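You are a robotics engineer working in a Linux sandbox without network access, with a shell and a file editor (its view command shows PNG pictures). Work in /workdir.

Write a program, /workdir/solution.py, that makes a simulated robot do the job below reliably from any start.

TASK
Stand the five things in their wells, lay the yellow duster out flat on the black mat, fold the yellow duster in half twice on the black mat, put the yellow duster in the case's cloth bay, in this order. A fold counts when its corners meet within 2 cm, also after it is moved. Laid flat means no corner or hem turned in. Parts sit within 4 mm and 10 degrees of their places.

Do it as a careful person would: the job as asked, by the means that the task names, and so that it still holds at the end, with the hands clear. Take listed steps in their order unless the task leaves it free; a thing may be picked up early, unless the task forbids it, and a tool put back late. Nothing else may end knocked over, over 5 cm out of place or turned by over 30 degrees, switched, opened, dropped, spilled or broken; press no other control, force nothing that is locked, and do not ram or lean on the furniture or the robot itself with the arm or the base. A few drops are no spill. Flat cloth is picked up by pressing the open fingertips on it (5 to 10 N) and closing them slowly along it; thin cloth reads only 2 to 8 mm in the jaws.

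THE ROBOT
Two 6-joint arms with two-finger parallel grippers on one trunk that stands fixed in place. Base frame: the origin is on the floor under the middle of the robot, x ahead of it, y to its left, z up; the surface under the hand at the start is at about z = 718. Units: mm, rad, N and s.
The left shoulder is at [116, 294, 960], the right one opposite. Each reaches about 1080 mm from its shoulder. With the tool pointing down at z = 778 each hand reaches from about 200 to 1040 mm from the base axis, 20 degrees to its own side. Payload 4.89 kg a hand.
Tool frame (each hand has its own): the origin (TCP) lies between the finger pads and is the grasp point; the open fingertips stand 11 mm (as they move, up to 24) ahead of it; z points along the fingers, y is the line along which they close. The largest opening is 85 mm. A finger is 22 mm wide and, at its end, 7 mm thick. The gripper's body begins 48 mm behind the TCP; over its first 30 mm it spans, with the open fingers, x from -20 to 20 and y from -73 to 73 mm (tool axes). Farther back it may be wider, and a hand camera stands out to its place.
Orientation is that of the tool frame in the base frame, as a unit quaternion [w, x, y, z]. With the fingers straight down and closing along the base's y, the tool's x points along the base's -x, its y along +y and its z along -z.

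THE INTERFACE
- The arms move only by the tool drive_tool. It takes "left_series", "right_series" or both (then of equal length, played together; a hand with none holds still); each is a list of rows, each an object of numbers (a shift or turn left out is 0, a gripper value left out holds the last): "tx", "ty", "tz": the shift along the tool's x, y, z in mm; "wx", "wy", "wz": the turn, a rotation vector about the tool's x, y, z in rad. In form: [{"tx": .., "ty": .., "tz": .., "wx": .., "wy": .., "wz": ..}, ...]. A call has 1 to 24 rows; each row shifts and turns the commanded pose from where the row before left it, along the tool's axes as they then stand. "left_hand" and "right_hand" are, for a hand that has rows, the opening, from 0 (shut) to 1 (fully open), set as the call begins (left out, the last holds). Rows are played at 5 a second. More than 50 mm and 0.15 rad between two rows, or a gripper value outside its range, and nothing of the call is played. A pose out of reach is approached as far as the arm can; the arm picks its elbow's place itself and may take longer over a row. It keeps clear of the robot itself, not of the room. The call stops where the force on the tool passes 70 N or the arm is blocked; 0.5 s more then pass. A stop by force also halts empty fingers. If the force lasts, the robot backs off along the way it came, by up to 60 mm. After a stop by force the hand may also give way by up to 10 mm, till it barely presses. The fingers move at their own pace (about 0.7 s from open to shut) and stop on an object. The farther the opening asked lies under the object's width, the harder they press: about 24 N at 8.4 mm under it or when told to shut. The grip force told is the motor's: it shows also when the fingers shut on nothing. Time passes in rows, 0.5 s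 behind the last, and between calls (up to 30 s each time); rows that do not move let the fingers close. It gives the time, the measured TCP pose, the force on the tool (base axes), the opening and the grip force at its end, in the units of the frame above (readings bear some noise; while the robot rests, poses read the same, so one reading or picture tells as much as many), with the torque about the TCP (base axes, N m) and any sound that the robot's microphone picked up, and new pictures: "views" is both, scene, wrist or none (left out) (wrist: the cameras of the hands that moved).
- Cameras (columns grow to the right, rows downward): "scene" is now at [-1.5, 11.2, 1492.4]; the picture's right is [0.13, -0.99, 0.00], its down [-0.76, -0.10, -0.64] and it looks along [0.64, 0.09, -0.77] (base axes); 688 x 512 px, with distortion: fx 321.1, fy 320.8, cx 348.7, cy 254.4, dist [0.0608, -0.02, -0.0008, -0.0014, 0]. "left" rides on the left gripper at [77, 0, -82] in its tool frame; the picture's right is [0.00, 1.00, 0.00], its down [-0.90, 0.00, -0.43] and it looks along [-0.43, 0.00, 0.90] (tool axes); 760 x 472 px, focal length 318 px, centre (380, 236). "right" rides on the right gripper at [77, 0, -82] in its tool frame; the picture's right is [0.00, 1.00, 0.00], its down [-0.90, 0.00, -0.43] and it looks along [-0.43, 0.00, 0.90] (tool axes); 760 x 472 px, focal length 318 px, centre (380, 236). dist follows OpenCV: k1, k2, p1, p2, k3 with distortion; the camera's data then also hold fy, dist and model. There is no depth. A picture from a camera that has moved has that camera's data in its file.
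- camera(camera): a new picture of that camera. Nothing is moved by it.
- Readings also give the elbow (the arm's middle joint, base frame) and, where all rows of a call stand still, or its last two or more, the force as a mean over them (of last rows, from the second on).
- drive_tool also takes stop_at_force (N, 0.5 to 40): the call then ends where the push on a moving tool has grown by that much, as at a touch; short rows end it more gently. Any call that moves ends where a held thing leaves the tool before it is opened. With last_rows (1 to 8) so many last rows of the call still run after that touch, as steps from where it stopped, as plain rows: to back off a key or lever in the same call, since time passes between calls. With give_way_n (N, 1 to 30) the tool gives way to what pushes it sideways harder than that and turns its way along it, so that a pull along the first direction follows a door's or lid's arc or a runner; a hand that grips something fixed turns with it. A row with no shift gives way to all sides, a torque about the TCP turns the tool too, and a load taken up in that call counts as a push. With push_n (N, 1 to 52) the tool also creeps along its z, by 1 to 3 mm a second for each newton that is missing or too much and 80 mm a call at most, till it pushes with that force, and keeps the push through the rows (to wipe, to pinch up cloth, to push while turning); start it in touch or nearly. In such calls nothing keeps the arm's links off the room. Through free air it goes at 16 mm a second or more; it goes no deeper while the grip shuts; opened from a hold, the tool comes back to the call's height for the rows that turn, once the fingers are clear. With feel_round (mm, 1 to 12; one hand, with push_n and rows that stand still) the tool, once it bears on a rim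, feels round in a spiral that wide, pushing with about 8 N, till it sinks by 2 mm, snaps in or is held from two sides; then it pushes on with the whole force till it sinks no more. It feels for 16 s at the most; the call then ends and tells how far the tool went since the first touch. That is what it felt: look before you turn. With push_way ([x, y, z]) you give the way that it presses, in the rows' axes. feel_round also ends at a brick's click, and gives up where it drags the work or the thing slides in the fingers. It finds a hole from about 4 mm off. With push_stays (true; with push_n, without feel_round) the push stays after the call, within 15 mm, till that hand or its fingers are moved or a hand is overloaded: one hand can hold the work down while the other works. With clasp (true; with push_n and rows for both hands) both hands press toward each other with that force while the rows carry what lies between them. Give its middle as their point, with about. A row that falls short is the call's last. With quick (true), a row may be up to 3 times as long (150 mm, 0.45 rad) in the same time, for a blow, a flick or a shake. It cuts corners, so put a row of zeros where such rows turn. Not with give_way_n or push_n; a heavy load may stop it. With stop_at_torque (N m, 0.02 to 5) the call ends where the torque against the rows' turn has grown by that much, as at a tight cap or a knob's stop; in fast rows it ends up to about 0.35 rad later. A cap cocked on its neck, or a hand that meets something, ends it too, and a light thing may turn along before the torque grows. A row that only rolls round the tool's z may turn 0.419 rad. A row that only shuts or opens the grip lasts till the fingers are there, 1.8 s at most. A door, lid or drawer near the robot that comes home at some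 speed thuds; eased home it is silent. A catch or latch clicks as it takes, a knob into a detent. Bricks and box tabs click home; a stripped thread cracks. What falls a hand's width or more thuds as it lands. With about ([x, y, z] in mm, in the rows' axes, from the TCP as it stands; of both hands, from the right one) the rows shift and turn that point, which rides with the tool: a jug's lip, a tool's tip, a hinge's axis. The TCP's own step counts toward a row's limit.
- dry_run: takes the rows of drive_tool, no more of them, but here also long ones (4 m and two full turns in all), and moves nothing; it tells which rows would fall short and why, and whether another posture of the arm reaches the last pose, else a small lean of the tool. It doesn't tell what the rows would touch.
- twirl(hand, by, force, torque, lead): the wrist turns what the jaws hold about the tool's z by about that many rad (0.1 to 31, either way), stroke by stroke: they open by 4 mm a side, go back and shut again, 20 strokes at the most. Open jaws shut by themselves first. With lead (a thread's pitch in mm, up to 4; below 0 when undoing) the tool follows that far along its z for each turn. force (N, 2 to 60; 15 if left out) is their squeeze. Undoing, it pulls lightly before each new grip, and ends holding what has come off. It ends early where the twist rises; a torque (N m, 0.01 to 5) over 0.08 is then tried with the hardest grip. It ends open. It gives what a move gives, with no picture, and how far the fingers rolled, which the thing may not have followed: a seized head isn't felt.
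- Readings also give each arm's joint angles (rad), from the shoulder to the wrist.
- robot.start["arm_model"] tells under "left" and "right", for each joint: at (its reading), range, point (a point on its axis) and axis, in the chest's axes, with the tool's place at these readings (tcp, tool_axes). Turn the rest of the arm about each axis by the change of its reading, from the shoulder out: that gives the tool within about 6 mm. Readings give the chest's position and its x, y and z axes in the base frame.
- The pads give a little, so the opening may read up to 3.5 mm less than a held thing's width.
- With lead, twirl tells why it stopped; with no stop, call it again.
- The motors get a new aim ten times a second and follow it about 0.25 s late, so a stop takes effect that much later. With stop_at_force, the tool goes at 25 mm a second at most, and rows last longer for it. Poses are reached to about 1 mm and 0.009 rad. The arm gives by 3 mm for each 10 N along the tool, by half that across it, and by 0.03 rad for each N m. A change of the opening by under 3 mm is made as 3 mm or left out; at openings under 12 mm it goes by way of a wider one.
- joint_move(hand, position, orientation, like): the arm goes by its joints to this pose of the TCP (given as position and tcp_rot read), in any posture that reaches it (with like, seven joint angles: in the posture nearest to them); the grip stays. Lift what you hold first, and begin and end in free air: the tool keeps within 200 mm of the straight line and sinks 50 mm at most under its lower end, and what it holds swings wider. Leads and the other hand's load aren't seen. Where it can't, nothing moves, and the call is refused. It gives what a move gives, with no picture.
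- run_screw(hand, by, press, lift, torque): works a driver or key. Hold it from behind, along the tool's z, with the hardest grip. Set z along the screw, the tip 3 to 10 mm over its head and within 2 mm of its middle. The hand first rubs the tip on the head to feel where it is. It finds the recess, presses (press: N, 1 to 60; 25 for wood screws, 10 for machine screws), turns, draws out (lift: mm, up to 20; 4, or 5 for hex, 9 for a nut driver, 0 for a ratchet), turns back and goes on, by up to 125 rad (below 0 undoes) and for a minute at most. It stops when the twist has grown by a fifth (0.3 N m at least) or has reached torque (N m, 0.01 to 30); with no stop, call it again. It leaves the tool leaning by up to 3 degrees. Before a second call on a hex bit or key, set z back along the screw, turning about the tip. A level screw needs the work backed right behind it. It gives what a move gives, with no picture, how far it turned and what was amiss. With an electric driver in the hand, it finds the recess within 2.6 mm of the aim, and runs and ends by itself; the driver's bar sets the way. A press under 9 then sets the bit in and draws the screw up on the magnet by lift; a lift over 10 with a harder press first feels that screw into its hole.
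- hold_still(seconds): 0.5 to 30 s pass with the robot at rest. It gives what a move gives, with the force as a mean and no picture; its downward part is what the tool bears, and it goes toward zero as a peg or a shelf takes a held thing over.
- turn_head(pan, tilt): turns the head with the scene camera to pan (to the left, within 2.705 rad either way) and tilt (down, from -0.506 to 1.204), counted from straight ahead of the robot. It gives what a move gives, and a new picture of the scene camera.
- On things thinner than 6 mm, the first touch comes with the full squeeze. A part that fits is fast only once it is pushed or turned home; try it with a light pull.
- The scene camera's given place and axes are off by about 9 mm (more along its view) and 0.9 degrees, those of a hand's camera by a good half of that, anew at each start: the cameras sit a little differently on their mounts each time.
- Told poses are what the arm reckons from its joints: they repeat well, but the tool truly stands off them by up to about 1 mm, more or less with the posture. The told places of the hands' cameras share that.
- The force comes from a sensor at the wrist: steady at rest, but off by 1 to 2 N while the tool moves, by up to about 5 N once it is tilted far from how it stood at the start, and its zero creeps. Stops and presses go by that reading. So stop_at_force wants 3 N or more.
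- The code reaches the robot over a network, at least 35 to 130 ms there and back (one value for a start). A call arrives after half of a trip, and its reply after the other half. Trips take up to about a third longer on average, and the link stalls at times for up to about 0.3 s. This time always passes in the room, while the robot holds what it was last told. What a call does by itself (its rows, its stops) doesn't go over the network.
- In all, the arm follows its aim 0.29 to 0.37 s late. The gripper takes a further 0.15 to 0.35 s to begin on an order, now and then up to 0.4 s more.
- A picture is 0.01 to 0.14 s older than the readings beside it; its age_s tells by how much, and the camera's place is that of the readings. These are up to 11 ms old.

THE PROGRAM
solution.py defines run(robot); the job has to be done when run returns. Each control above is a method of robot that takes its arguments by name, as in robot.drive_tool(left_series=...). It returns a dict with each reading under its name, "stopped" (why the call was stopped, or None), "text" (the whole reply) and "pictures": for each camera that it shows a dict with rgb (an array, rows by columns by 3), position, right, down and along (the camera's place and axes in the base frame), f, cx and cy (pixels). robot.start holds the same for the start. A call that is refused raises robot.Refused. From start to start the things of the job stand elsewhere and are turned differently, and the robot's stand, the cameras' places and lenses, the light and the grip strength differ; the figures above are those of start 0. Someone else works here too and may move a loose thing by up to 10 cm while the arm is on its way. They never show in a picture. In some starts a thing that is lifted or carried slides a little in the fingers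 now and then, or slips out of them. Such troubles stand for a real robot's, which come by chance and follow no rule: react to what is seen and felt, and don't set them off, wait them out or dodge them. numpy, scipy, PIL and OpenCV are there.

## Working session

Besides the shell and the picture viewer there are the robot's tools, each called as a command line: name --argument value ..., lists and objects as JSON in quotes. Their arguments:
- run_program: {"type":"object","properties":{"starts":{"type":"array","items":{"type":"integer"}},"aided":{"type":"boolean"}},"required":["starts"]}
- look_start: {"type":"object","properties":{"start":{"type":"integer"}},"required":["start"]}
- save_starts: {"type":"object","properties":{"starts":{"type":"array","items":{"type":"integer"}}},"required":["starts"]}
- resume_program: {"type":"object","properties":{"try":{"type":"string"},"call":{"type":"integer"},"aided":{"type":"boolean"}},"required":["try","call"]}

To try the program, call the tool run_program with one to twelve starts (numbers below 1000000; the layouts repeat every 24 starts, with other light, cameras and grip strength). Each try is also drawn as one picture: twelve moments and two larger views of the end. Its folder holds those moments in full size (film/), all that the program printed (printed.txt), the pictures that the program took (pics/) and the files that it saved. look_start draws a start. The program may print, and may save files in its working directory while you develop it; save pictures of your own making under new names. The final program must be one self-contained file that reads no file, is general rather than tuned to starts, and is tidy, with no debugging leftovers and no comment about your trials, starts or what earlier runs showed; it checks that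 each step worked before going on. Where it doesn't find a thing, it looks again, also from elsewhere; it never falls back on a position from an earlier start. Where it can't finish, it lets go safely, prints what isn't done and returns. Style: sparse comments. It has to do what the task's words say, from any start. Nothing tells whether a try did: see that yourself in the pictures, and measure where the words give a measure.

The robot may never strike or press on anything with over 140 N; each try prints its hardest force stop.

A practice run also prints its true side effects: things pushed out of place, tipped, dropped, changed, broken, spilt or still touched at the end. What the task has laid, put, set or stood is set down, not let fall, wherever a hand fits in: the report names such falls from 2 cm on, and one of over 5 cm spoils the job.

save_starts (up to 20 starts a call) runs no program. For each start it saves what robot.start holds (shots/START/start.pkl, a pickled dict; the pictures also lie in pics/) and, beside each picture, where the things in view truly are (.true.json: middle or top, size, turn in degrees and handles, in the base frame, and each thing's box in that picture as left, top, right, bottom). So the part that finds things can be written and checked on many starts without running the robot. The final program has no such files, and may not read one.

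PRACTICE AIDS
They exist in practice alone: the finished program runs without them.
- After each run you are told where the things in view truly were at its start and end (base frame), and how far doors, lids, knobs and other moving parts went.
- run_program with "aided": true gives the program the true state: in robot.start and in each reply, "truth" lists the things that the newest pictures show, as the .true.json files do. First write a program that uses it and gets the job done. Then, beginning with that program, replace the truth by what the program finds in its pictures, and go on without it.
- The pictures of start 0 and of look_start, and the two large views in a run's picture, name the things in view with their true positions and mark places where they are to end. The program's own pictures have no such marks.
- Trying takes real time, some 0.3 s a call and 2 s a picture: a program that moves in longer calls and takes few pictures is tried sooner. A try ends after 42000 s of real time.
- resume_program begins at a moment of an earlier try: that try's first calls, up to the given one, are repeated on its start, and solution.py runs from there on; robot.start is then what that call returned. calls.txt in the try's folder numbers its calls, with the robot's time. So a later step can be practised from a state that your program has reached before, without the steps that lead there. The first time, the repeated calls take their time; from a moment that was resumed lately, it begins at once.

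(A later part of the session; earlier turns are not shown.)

View /workdir/dev/m1.png

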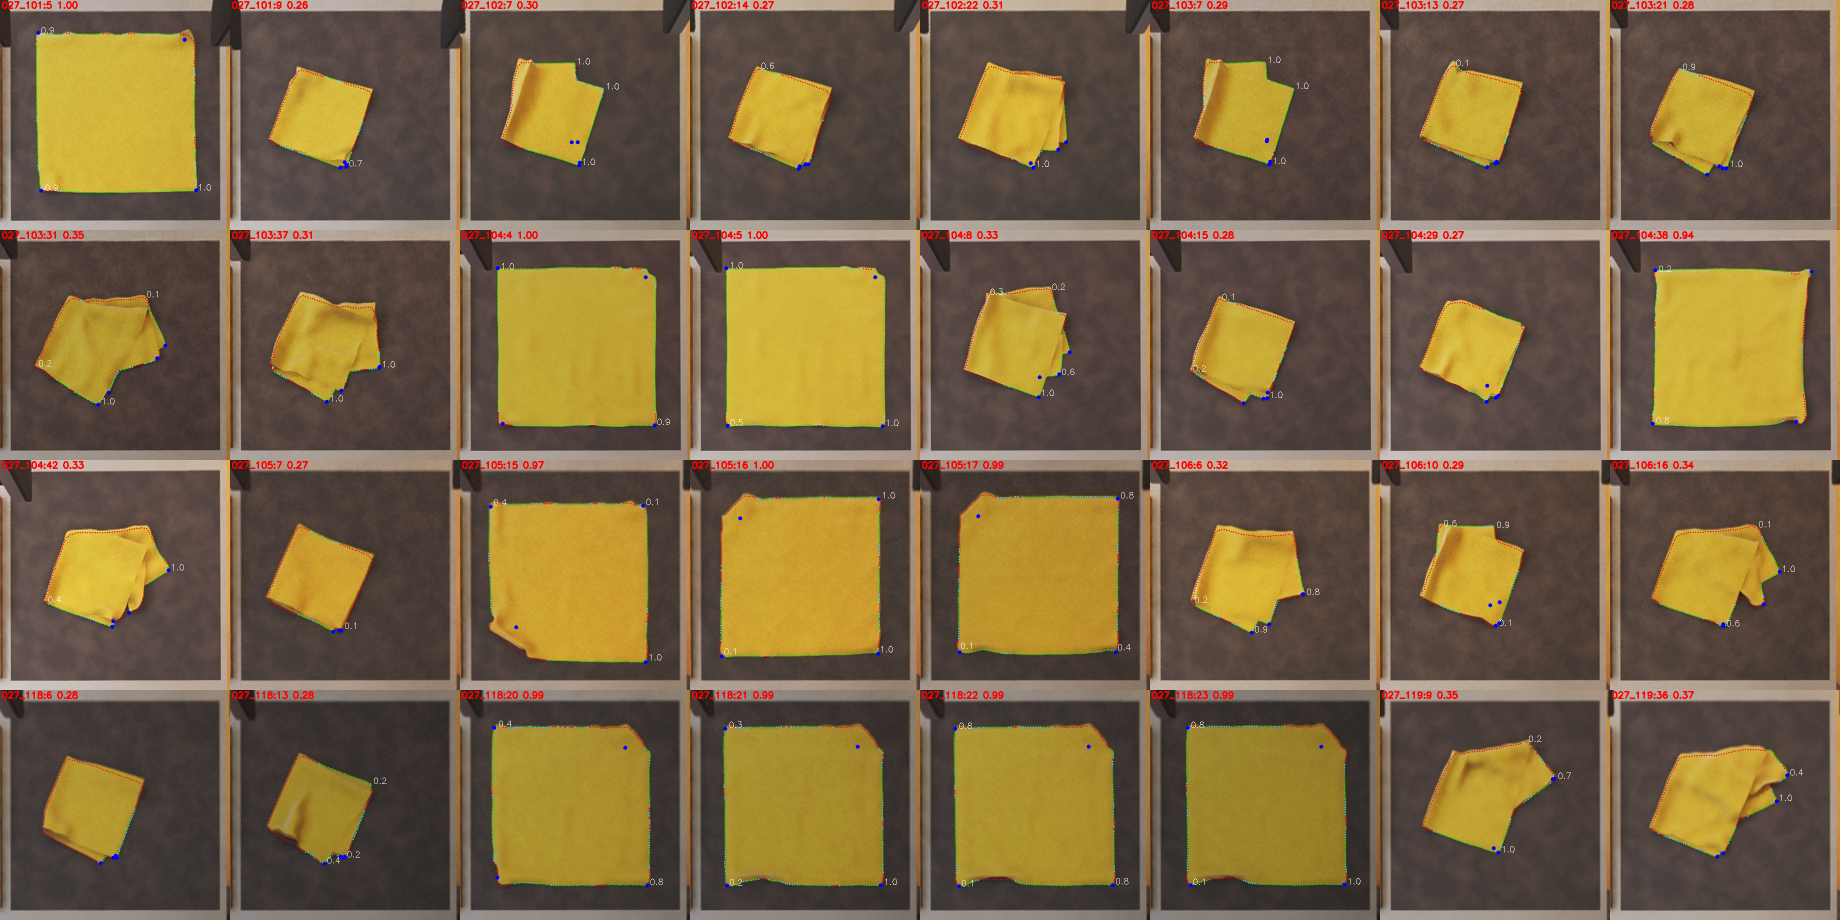

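```bash
cd /workdir && wc -l src/*.py && cat src/h_fold.py
```

```text
   195 src/a_base.py
   111 src/b_view.py
   249 src/c_space.py
   309 src/d_things.py
   137 src/e_cloth.py
   145 src/f_job.py
   303 src/g_pack.py
   211 src/h_fold.py
     8 src/x_all.py
    18 src/x_c1.py
     7 src/x_c2.py
    10 src/x_c3.py
    47 src/x_common.py
    30 src/x_exp1.py
    28 src/x_exp2.py
    14 src/x_exp3.py
    21 src/x_exp4.py
    24 src/x_exp5.py
    25 src/x_exp6.py
    16 src/x_exp7.py
    17 src/x_exp8.py
     5 src/x_pack.py
    24 src/x_rel.py
    60 src/x_trace.py
  2014 total


# ---------------------------------------------------------------- handling the duster

PINCH_LEVEL = 26.0
# To lay hanging cloth down, the hands go along rows of: way still to go, height, lean where the reach calls for it.
SWEEP = [(415, 370, 0.9), (395, 280, 0.75), (315, 160, 0.45), (195, 85, 0.15), (0, 48, 0)]
# Place along the case and height of the hand as it draws the folded duster over the case's wall.
TOW = [(180, 85), (140, 105), (90, 105), (30, 80), (-30, 65), (-70, 52)]


class Folder(Packer):

    def send(self, goals, grip=None):
        """Takes hands to their poses one after the other, in the order that works."""
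        waiting = sorted(goals, key=lambda hand: hand != self.hand)
        for hand in waiting * 2:
            with contextlib.suppress(Trouble):
                if hand in waiting and not self.travel(hand, *goals[hand], grip=grip):
                    waiting.remove(hand)
        if waiting:
            raise Trouble(f"there is no free way for the {waiting[0]} hand")

    def floor(self, point):
        """Height over the table of what lies under a point of the bench frame."""
        return -self.clearance(self.bench.to_room([at_height(point, 0)]))[0]

    def see_cloth(self, target):
        try:
            self.park(self.idle)
        except Trouble:
            self.send({hand: self.rest(hand) for hand in HANDS})
        views = [view for yaw in (2.0, 0, -2.0)
                 for view in self.look_from(self.hand, target, 470 if on_mat(target) else 380, np.pi / 2 + yaw, 0.05)]
        return Spread(views, self.bench, self.white, 3 + np.clip(self.floor(target), 0, BAY_FLOOR))

    def find_cloth(self, first=MAT):
        for target in (first, self.bench.to_local(self.case.origin), MAT, MAT + [0, 200, 0], np.array([0, -170, 0])):
            with contextlib.suppress(Trouble):
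                spread = self.see_cloth(target)
                return spread if length(spread.middle - target) < 160 else self.see_cloth(spread.middle)
        raise Trouble("the duster is not to be seen")

    def hand_paths(self, hand, side, splay, rows):
        """Poses and joints with which a hand can follow one end of a line, with its camera outward or inward."""
        chain = self.chain[hand]
        for roll in (side > 0, side < 0):
            path = []
            for x, y, height, angle, span, lean in rows:
                p = self.bench.to_room([x, y, height] + heading(angle) * span / 2 * side)
                rot = turn(UP * (self.bench.yaw + angle)) @ turn([lean, splay * side, 0]) @ facing(np.pi * roll)
                q = chain.solve(p, rot, margin=0.05)
                if q is None or q[2] < 0.25 or p[0] < 210 or path and np.abs(q - path[-1][2]).max() > 1:
                    break
                path.append((p, rot, q))
            else:
                yield path

    def paths(self, stations):
        """Ways for the hands to carry a line through stations: its middle (x, y), height, bearing, span and lean.

        A line with no span takes one hand.
        """
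        rows, obstacles = [stations[0]], self.obstacles()
        for first, last in zip(stations, stations[1:]):
            count = int(length(np.subtract(last, first) * [1, 1, 1, 150, 1, 150]) / 30) + 1
            rows += list(np.linspace(first, last, count + 1)[1:])
        rows.append(rows[-1] + [0, 0, 60, 0, 0, 0])
        teams = [(HANDS, splay) for splay in (0, 0.1, 0.2)] if rows[0][4] else [([self.hand], 0), ([self.idle], 0)]
        for (team, splay), sides in itertools.product(teams, ((-1, 1), (1, -1))):
            for paths in itertools.product(*(self.hand_paths(*end, splay, rows) for end in zip(team, sides))):
                moments = ([self.balls(hand, *state, hand_balls(50)) for hand, state in zip(team, states)]
                           for states in zip(*paths))
                if all(obstacles.gap(np.vstack(arms)) > 0 and (len(arms) < 2 or gap_between(*arms) > 32)
                       for arms in moments):
                    yield {hand: [state[:2] for state in path[:-1]] for hand, path in zip(team, paths)}

    def pinch(self, poses, opening, push):
        """Presses the open fingertips on the cloth and closes them along it. Returns the widths held."""
        self.send({hand: (poses[hand][0] + UP * 70, poses[hand][1]) if hand in poses else self.rest(hand)
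                   for hand in HANDS}, opening)
        self.follow({hand: [(p + UP * 12, rot), (p + UP * 5, rot), (p, rot)] for hand, (p, rot) in poses.items()},
                    step=20)
        self.jaws(dict.fromkeys(poses, opening), rows=3, push_n=push)
        self.jaws(dict.fromkeys(poses, 0), rows=5, push_n=push)
        self.widths = {hand: self.width(hand) for hand in poses}
        return list(self.widths.values())

    def let_go(self, hands, opening=44):
        self.jaws(dict.fromkeys(hands, opening), rows=4)
        self.follow({hand: [(self.pose(hand)[0] + UP * 60, self.pose(hand)[1])] for hand in hands}, step=25)

    def carry(self, paths, opening, push, thickest, step=45):
        """Pinches the cloth where the paths begin and lets go where they end, or at once after a poor pinch."""
        widths = self.pinch({hand: path[0] for hand, path in paths.items()}, opening, push)
        held = 0.6 < min(widths) and max(widths) < thickest
        done = 1
        for _ in range(3 * held):
            if not self.follow({hand: path[done:] for hand, path in paths.items()}, step=step):
                break
            done += np.argmin(sum(length([p for p, _ in path[done:]] - self.pose(h)[0]) for h, path in paths.items()))
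        self.let_go(list(paths), min(opening, 44))
        return held

    def sweeps(self, spread, first, last):
        """Paths that lift the duster by two holds on a hem, or by one, and draw it out over the mat."""
        a, b = (spread.ring[hold.index] + np.cross(UP, hold.along) * 8 for hold in (first, last))
        span = length(b - a)
        angle = bearing(b - a if span else first.along)
        aside = (SIDE / 2 - MARGIN - span / 2) * (int(last.before_corner) - int(first.after_corner)) / 2 * (span > 0)
        drop = np.hypot(SIDE - 15, SIDE - MARGIN - span)
        level = PINCH_LEVEL + max(min(self.floor(a), self.floor(b)), 0)
        options = [(flip, toward, angle + wrap(toward + flip * np.pi / 2 - angle))
                   for flip in (1, -1) for toward in (np.pi / 2, -np.pi / 2, np.pi)]
        for flip, toward, end in sorted(options, key=lambda option: abs(option[2] - angle) - 1.5 * option[0]):
            for leaning, short in ((0, 0), (flip, 0), (flip, -25), (0, 25), (0, 60)):
                beyond = (drop - 300) * 0.65 * (toward > 0) - short
                places = [MAT + heading(end) * aside + heading(toward) * (130 + beyond - way) for way, _, _ in SWEEP]
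                stations = [(*(a + b)[:2] / 2, height, angle, span, 0) for height in (level, level + 70)]
                stations += [(*(spread.middle + MAT)[:2] / 2, drop + 40, angle, span, 0.3 * leaning),
                             (*places[0][:2], drop + 60, end, span, SWEEP[0][2] * leaning)]
                stations += [(*p[:2], height, end, span, lean * leaning) for p, (_, height, lean) in zip(places, SWEEP)][1:]
                yield from self.paths(stations)

    def shake_out(self, spread, shunned):
        """Lifts and draws out the duster by the most promising holds, away from the shunned places if it can."""
        def promise(choice):
            gaps = [length(spread.ring[hold.index] - place) for hold in choice[1:] for place in shunned]
            return choice[0] * (0.1 if min(gaps, default=99) < 25 else 1)

        tried = []
        for _, first, last in sorted(spread.choices(), key=promise, reverse=True):
            if all(abs(first.index - i) + abs(last.index - k) > 20 for i, k in tried):
                tried.append((first.index, last.index))
                for paths in self.sweeps(spread, first, last):
                    self.chosen = spread, first, last
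                    if self.carry(paths, 50, 6, 2.65 if len(shunned) < 2 and spread.share < 0.7 else 30):
                        return []
                    return shunned + [self.bench.to_local(path[0][0]) * [1, 1, 0] for hand, path in paths.items()
                                      if not 0.6 < self.widths[hand] < 2.65]
        raise Trouble("the duster is out of reach")

    def drapes(self, a, b, inset, goals):
        """Paths that lift cloth by a line across it and lay it down doubled. goals are places and ways to draw it.

        It is drawn in over the table's edge, which keeps its tips from being tucked under.
        """
        span, angle, middle = length(b - a) - 2 * inset, bearing(b - a), (a + b)[:2] / 2
        for place, toward in goals:
            track = Frame(place, toward).grid(-np.arange(900), [-span / 2, span / 2])
            edge = inside(track, TABLE).sum(axis=1).max()
            drape = [(edge + 50, 205), (edge + 45, 120), (edge - 40, 95), (60, 62), (0, 42)]
            for swing in sorted((wrap(toward + side * np.pi / 2 - angle) for side in (-1, 1)), key=abs):
                yield from self.paths([(*middle, height, angle, span, 0) for height in (PINCH_LEVEL, 205)] + [
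                    (*(place - heading(toward) * way)[:2], height, angle + swing, span, 0) for way, height in drape])

    def fold(self, spread, second):
        """Folds the duster in half; the second fold comes to face the case."""
        corners = spread.square()[0]
        middles = (corners + np.roll(corners, 1, axis=0)) / 2
        lines, beside = [middles[::2], middles[1::2]], self.bench.to_local(self.case.to_room([250, 0, 0]))[1]
        if second:
            lines = [min(lines, key=lambda line: length(line[1] - line[0]))]
            goals = [(np.array([MAT[0] - way, beside - 15, 0]), np.radians(toward))
                     for way in (100, 60, 20) for toward in (160, 150, 140, 110)]
        else:
            lines.sort(key=lambda line: abs(line[1] - line[0])[1])
            goals = [(MAT + [aside, way, 0], np.pi / 2) for way in (100, 60, 20) for aside in (0, 35)]
        for line in lines:
            for paths in self.drapes(*line, 23 if second else 20, goals):
                return self.carry(paths, *((50, 8, 8) if second else (44, 6, 6)), step=22)
        raise Trouble("the duster is out of reach")

    def stow(self, spread):
        """Draws the folded duster by its last fold into the bay."""
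        corners = spread.square()[0]
        k = np.argmin((corners + np.roll(corners, -1, axis=0))[:, 0])
        a, b = corners[k], corners[(k + 1) % 4]
        start = self.bench.to_room((a + b) / 2 + np.cross(UP, unit(b - a)) * 8 + UP * PINCH_LEVEL)
        places = [start] + [self.case.to_room([x, 0, height]) for x, height in TOW]
        askew = wrap(self.bench.yaw + bearing(a - b) - self.case.yaw - np.pi / 2)
        yaws = self.case.yaw + np.pi / 2 + askew * ramp(np.arange(len(places)), 3, 0)
        chain = self.chain[self.hand]
        tipping = np.cross(unit(at_height(places[-1] - chain.base, 0)), UP)
        for lean, roll in itertools.product(np.arange(0, 0.7, 0.05), (0, np.pi)):
            path = [(p, turn(tipping * lean * min(i / 4, 1)) @ facing(yaw + roll))
                    for i, (p, yaw) in enumerate(zip(places, yaws))]
            joints = [chain.solve(p + UP * rise, rot, margin=0.15) for p, rot in path for rise in (0, 60)]
            if all(q is not None for q in joints) and np.abs(np.diff(joints, axis=0)).max() < 2:
                return self.carry({self.hand: path}, 40, 8, 30, step=15)
        raise Trouble("the cloth bay is out of reach")

    def fold_and_stow(self):
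        """Goes on from what each look shows, and begins anew from the flat duster where a step has gone wrong."""
        made, shunned, target = -1, [], MAT
        for _ in range(45):
            spread = self.find_cloth(target)
            folds, target = spread.folds(), MAT
            if folds == made == 2 and inside(self.case.to_local(self.bench.to_room(spread.ring)), BAY).all():
                return
            made = folds if folds is not None and folds <= made + 1 and on_mat(spread.ring).all() else -1
            try:
                if made < 0:
                    shunned = self.shake_out(spread, shunned)
                elif made < 2:
                    self.fold(spread, made == 1)
                elif self.stow(spread):
                    target = self.bench.to_local(self.case.to_room([30, 0, 0]))
            except Trouble as trouble:
                print(f"Looking again: {trouble}.")
        raise Trouble("the duster won't lie flat" if made < 0 else "the duster won't stay folded")
```

```bash
cd /workdir && cat src/e_cloth.py
```

```text
# ---------------------------------------------------------------- the duster's outline

SIDE = 315.0
# A pinch leaves a crease, which would curl a corner if it were any nearer to it.
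MARGIN = 30


def fit_line(points):
    """Middle, direction from first to last, and largest miss of a line through points."""
    middle = points.mean(axis=0)
    along = np.linalg.svd(points - middle, full_matrices=False)[2][0]
    along = along * np.sign(along @ (points[-1] - points[0]))
    return middle, along, length(np.cross(points - middle, along)).max()


def crossing(a, u, b, v):
    return a + u * np.cross(b - a, v)[2] / max(np.cross(u, v)[2], 0.05)


def cloth_depth(view, points, white, least):
    """How far points of a millimetre grid lie inside the duster's shape in a picture; NaN where it shows nothing."""
    colours = view.sample(view.smooth, points) * (white.mean() / white)
    blobs, _ = ndimage.label(ndimage.binary_opening(yellowness(colours) > least, np.ones((3, 3))))
    core = (np.bincount(blobs.ravel()) > 6000)[blobs] & (blobs > 0)
    strength = colours[..., :2].min(axis=-1) - colours[..., 2]
    mask = core & (strength > ndimage.maximum_filter(strength, 9) / 2)
    mask = ndimage.binary_fill_holes(mask | ndimage.binary_erosion(core, iterations=3))
    depth = np.where(mask, ndimage.distance_transform_edt(mask) - 0.5, 0.5 - ndimage.distance_transform_edt(~mask))
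    return np.where(ndimage.binary_erosion(view.sample(view.clear, points) > 0.5, iterations=7), depth, np.nan)


Hold = collections.namedtuple("Hold", "index along clean after_corner before_corner")


class Spread:
    """The duster as it lies: its outline in the bench frame, anticlockwise with a point each millimetre.

    Pictures from several sides agree on the outline only where it lies low; raised tells how far they differ.
    relief is a map of how fast the shading changes, which it does at every fold.
    """

    def __init__(self, views, bench, white, level=3.0):
        self.low = np.array([-200, TABLE[2] + 6])
        points = bench.grid(np.arange(self.low[0], TABLE[1] - 6), np.arange(self.low[1], 330), level)
        least = np.where(inside(bench.to_local(points), BOARD, 10), 0.28, 0.15)
        for view in views:
            settle_on_mat(view, bench)
        depths = np.reshape([cloth_depth(view, points, white, least) for view in views], (-1, *least.shape))
        mask = np.nansum(depths.clip(-30, 10), axis=0) > 0
        if mask.sum() < 6000:
            raise Trouble("the duster is not to be seen")
        shades = [ndimage.gaussian_gradient_magnitude(np.log(view.sample(view.smooth[..., 1], points) + 10), 2.0)
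                  for view in views]
        self.relief = 100 * np.sum(shades, axis=0, where=depths > 8) / np.sum(depths > 8, axis=0).clip(1)
        contour = max(cv2.findContours(np.uint8(mask), cv2.RETR_EXTERNAL, cv2.CHAIN_APPROX_NONE)[0], key=len)
        ring = ndimage.gaussian_filter1d(contour[::-1, 0].astype(float), 1.0, axis=0, mode="wrap")
        way = np.cumsum(length(ring - np.roll(ring, 1, axis=0)))
        ring = np.column_stack([np.interp(np.arange(way[-1]), way, c, period=way[-1]) for c in ring.T])
        on_ring = depths[:, ring[:, 1].round().astype(int), ring[:, 0].round().astype(int)]
        seen = (np.isfinite(on_ring).sum(axis=0) > 1) & inside(ring + self.low, TABLE, -9)
        self.raised = np.where(seen, np.fmax.reduce(on_ring) - np.fmin.reduce(on_ring), 10)
        self.ring = np.pad(ring + self.low, ((0, 0), (0, 1)))
        filled = np.argwhere(cv2.fillPoly(np.zeros(mask.shape, np.uint8), [contour], 1))
        self.share = len(filled) / SIDE ** 2
        self.middle = np.append(filled.mean(axis=0)[::-1] + self.low, 0)

    def stretch(self, first, count, way=1):
        return self.ring[(first + way * np.arange(count)) % len(self.ring)]

    def corners(self):
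        """Outline points that stand out, each with how much it looks like one of the cloth's own corners."""
        ahead, behind = (np.roll(self.ring, k, axis=0) - self.ring for k in (-12, 12))
        bend = np.arctan2(np.cross(-behind, ahead)[:, 2], np.sum(-behind * ahead, axis=1))
        found = {}
        for i in np.flatnonzero((bend > 0.6) & (bend == ndimage.maximum_filter1d(bend, 25, mode="wrap"))):
            (a, u, miss_a), (b, v, miss_b) = (fit_line(self.stretch(i + 5 * way, 22, way)) for way in (1, -1))
            tip = crossing(a, u, b, v)
            found[i] = (ramp(abs(u @ v), 0.5, 0.22) * ramp(length(self.ring - tip).min(), 5, 2.5)
                        * ramp(max(miss_a, miss_b), 2.0, 0.9) * ramp(np.roll(self.raised, 20 - i)[:41].mean(), 7, 3))
        return found

    def features(self, i):
        middle, along, miss = fit_line(self.stretch(i - 12, 25))
        patch = Frame(middle, bearing(along)).grid(np.arange(-14, 15, 2), np.arange(10, 41, 2))[..., :2] - self.low
        return along, miss, np.roll(self.raised, 10 - i)[:21].mean(), ndimage.map_coordinates(
            self.relief, patch.T[::-1], order=0).mean()

    def holds(self):
        """Places to pinch the outline; clean tells how much each looks like a single layer at a hem."""
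        size, corners = len(self.ring), self.corners()
        own = np.array(list(corners.values())) > 0.5
        for i in range(0, size, 4):
            offsets = wrap(np.array(list(corners)) - i, size)
            if np.all(np.abs(offsets) >= MARGIN):
                along, miss, raised, relief = self.features(i)
                clean = ramp(miss, 3.5, 1.2) * ramp(raised, 6, 1.5) * ramp(relief, 2.2, 0.45)
                yield Hold(i, along, clean, *(np.any(np.abs(offsets[own] - side * MARGIN) < 4) for side in (-1, 1)))

    def choices(self):
        """Pairs of holds on one hem, and single holds paired with themselves, each with its promise."""
        for first, last in itertools.product(list(self.holds()), repeat=2):
            count = (last.index - first.index) % len(self.ring)
            worth = 50 * first.after_corner + 50 * last.before_corner
            if count == 0:
                yield (30 + worth / 2) * first.clean + length(self.ring[first.index] - self.middle) / 20, first, last
            elif 96 <= count <= SIDE - 2 * MARGIN + 8 and first.clean * last.clean > 0.1:
                points = self.stretch(first.index, count)
                chord = unit(points[-1] - points[0])
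                bow = length(np.cross(points - points[0], chord)).max() / count
                raised = np.mean(np.roll(self.raised, -first.index)[:count] > 4)
                straight = ramp(min(chord @ first.along, chord @ last.along), 0.85, 0.97) * ramp(bow, 0.12, 0.03)
                yield (count + worth) * first.clean * last.clean * straight * (1 - raised / 2), first, last

    def square(self):
        """Corners of the four straight sides that fit the outline best, and how far the outline strays from them."""
        box = np.pad(cv2.boxPoints(cv2.minAreaRect(np.float32(self.ring[:, :2]))), ((0, 0), (0, 1))).astype(float)
        ends = np.sort([length(self.ring - corner).argmin() for corner in box])
        counts = (np.roll(ends, -1) - ends) % len(self.ring)
        if counts.min() < 60:
            return box, np.inf
        lines = [fit_line(self.stretch(i + 8, count - 16)) for i, count in zip(ends, counts)]
        corners = np.array([crossing(*lines[k][:2], lines[k - 1][0], -lines[k - 1][1]) for k in range(4)])
        return corners, max([miss for _, _, miss in lines] + [length(self.ring - corner).min() for corner in corners])

    def folds(self):
        """How many times the duster is neatly halved: 0 if it lies flat, None if it is in disorder."""
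        corners, stray = self.square()
        sides = np.sort(length(corners - np.roll(corners, 1, axis=0)))
        if stray < 9 and self.share > 0.965:
            return 0
        if stray < 11 and np.abs(sides - [160, 160, 318, 318]).max() < 10:
            return 1
        if stray < 11 and np.abs(sides - 161).max() < 10:
            return 2
        return None
```

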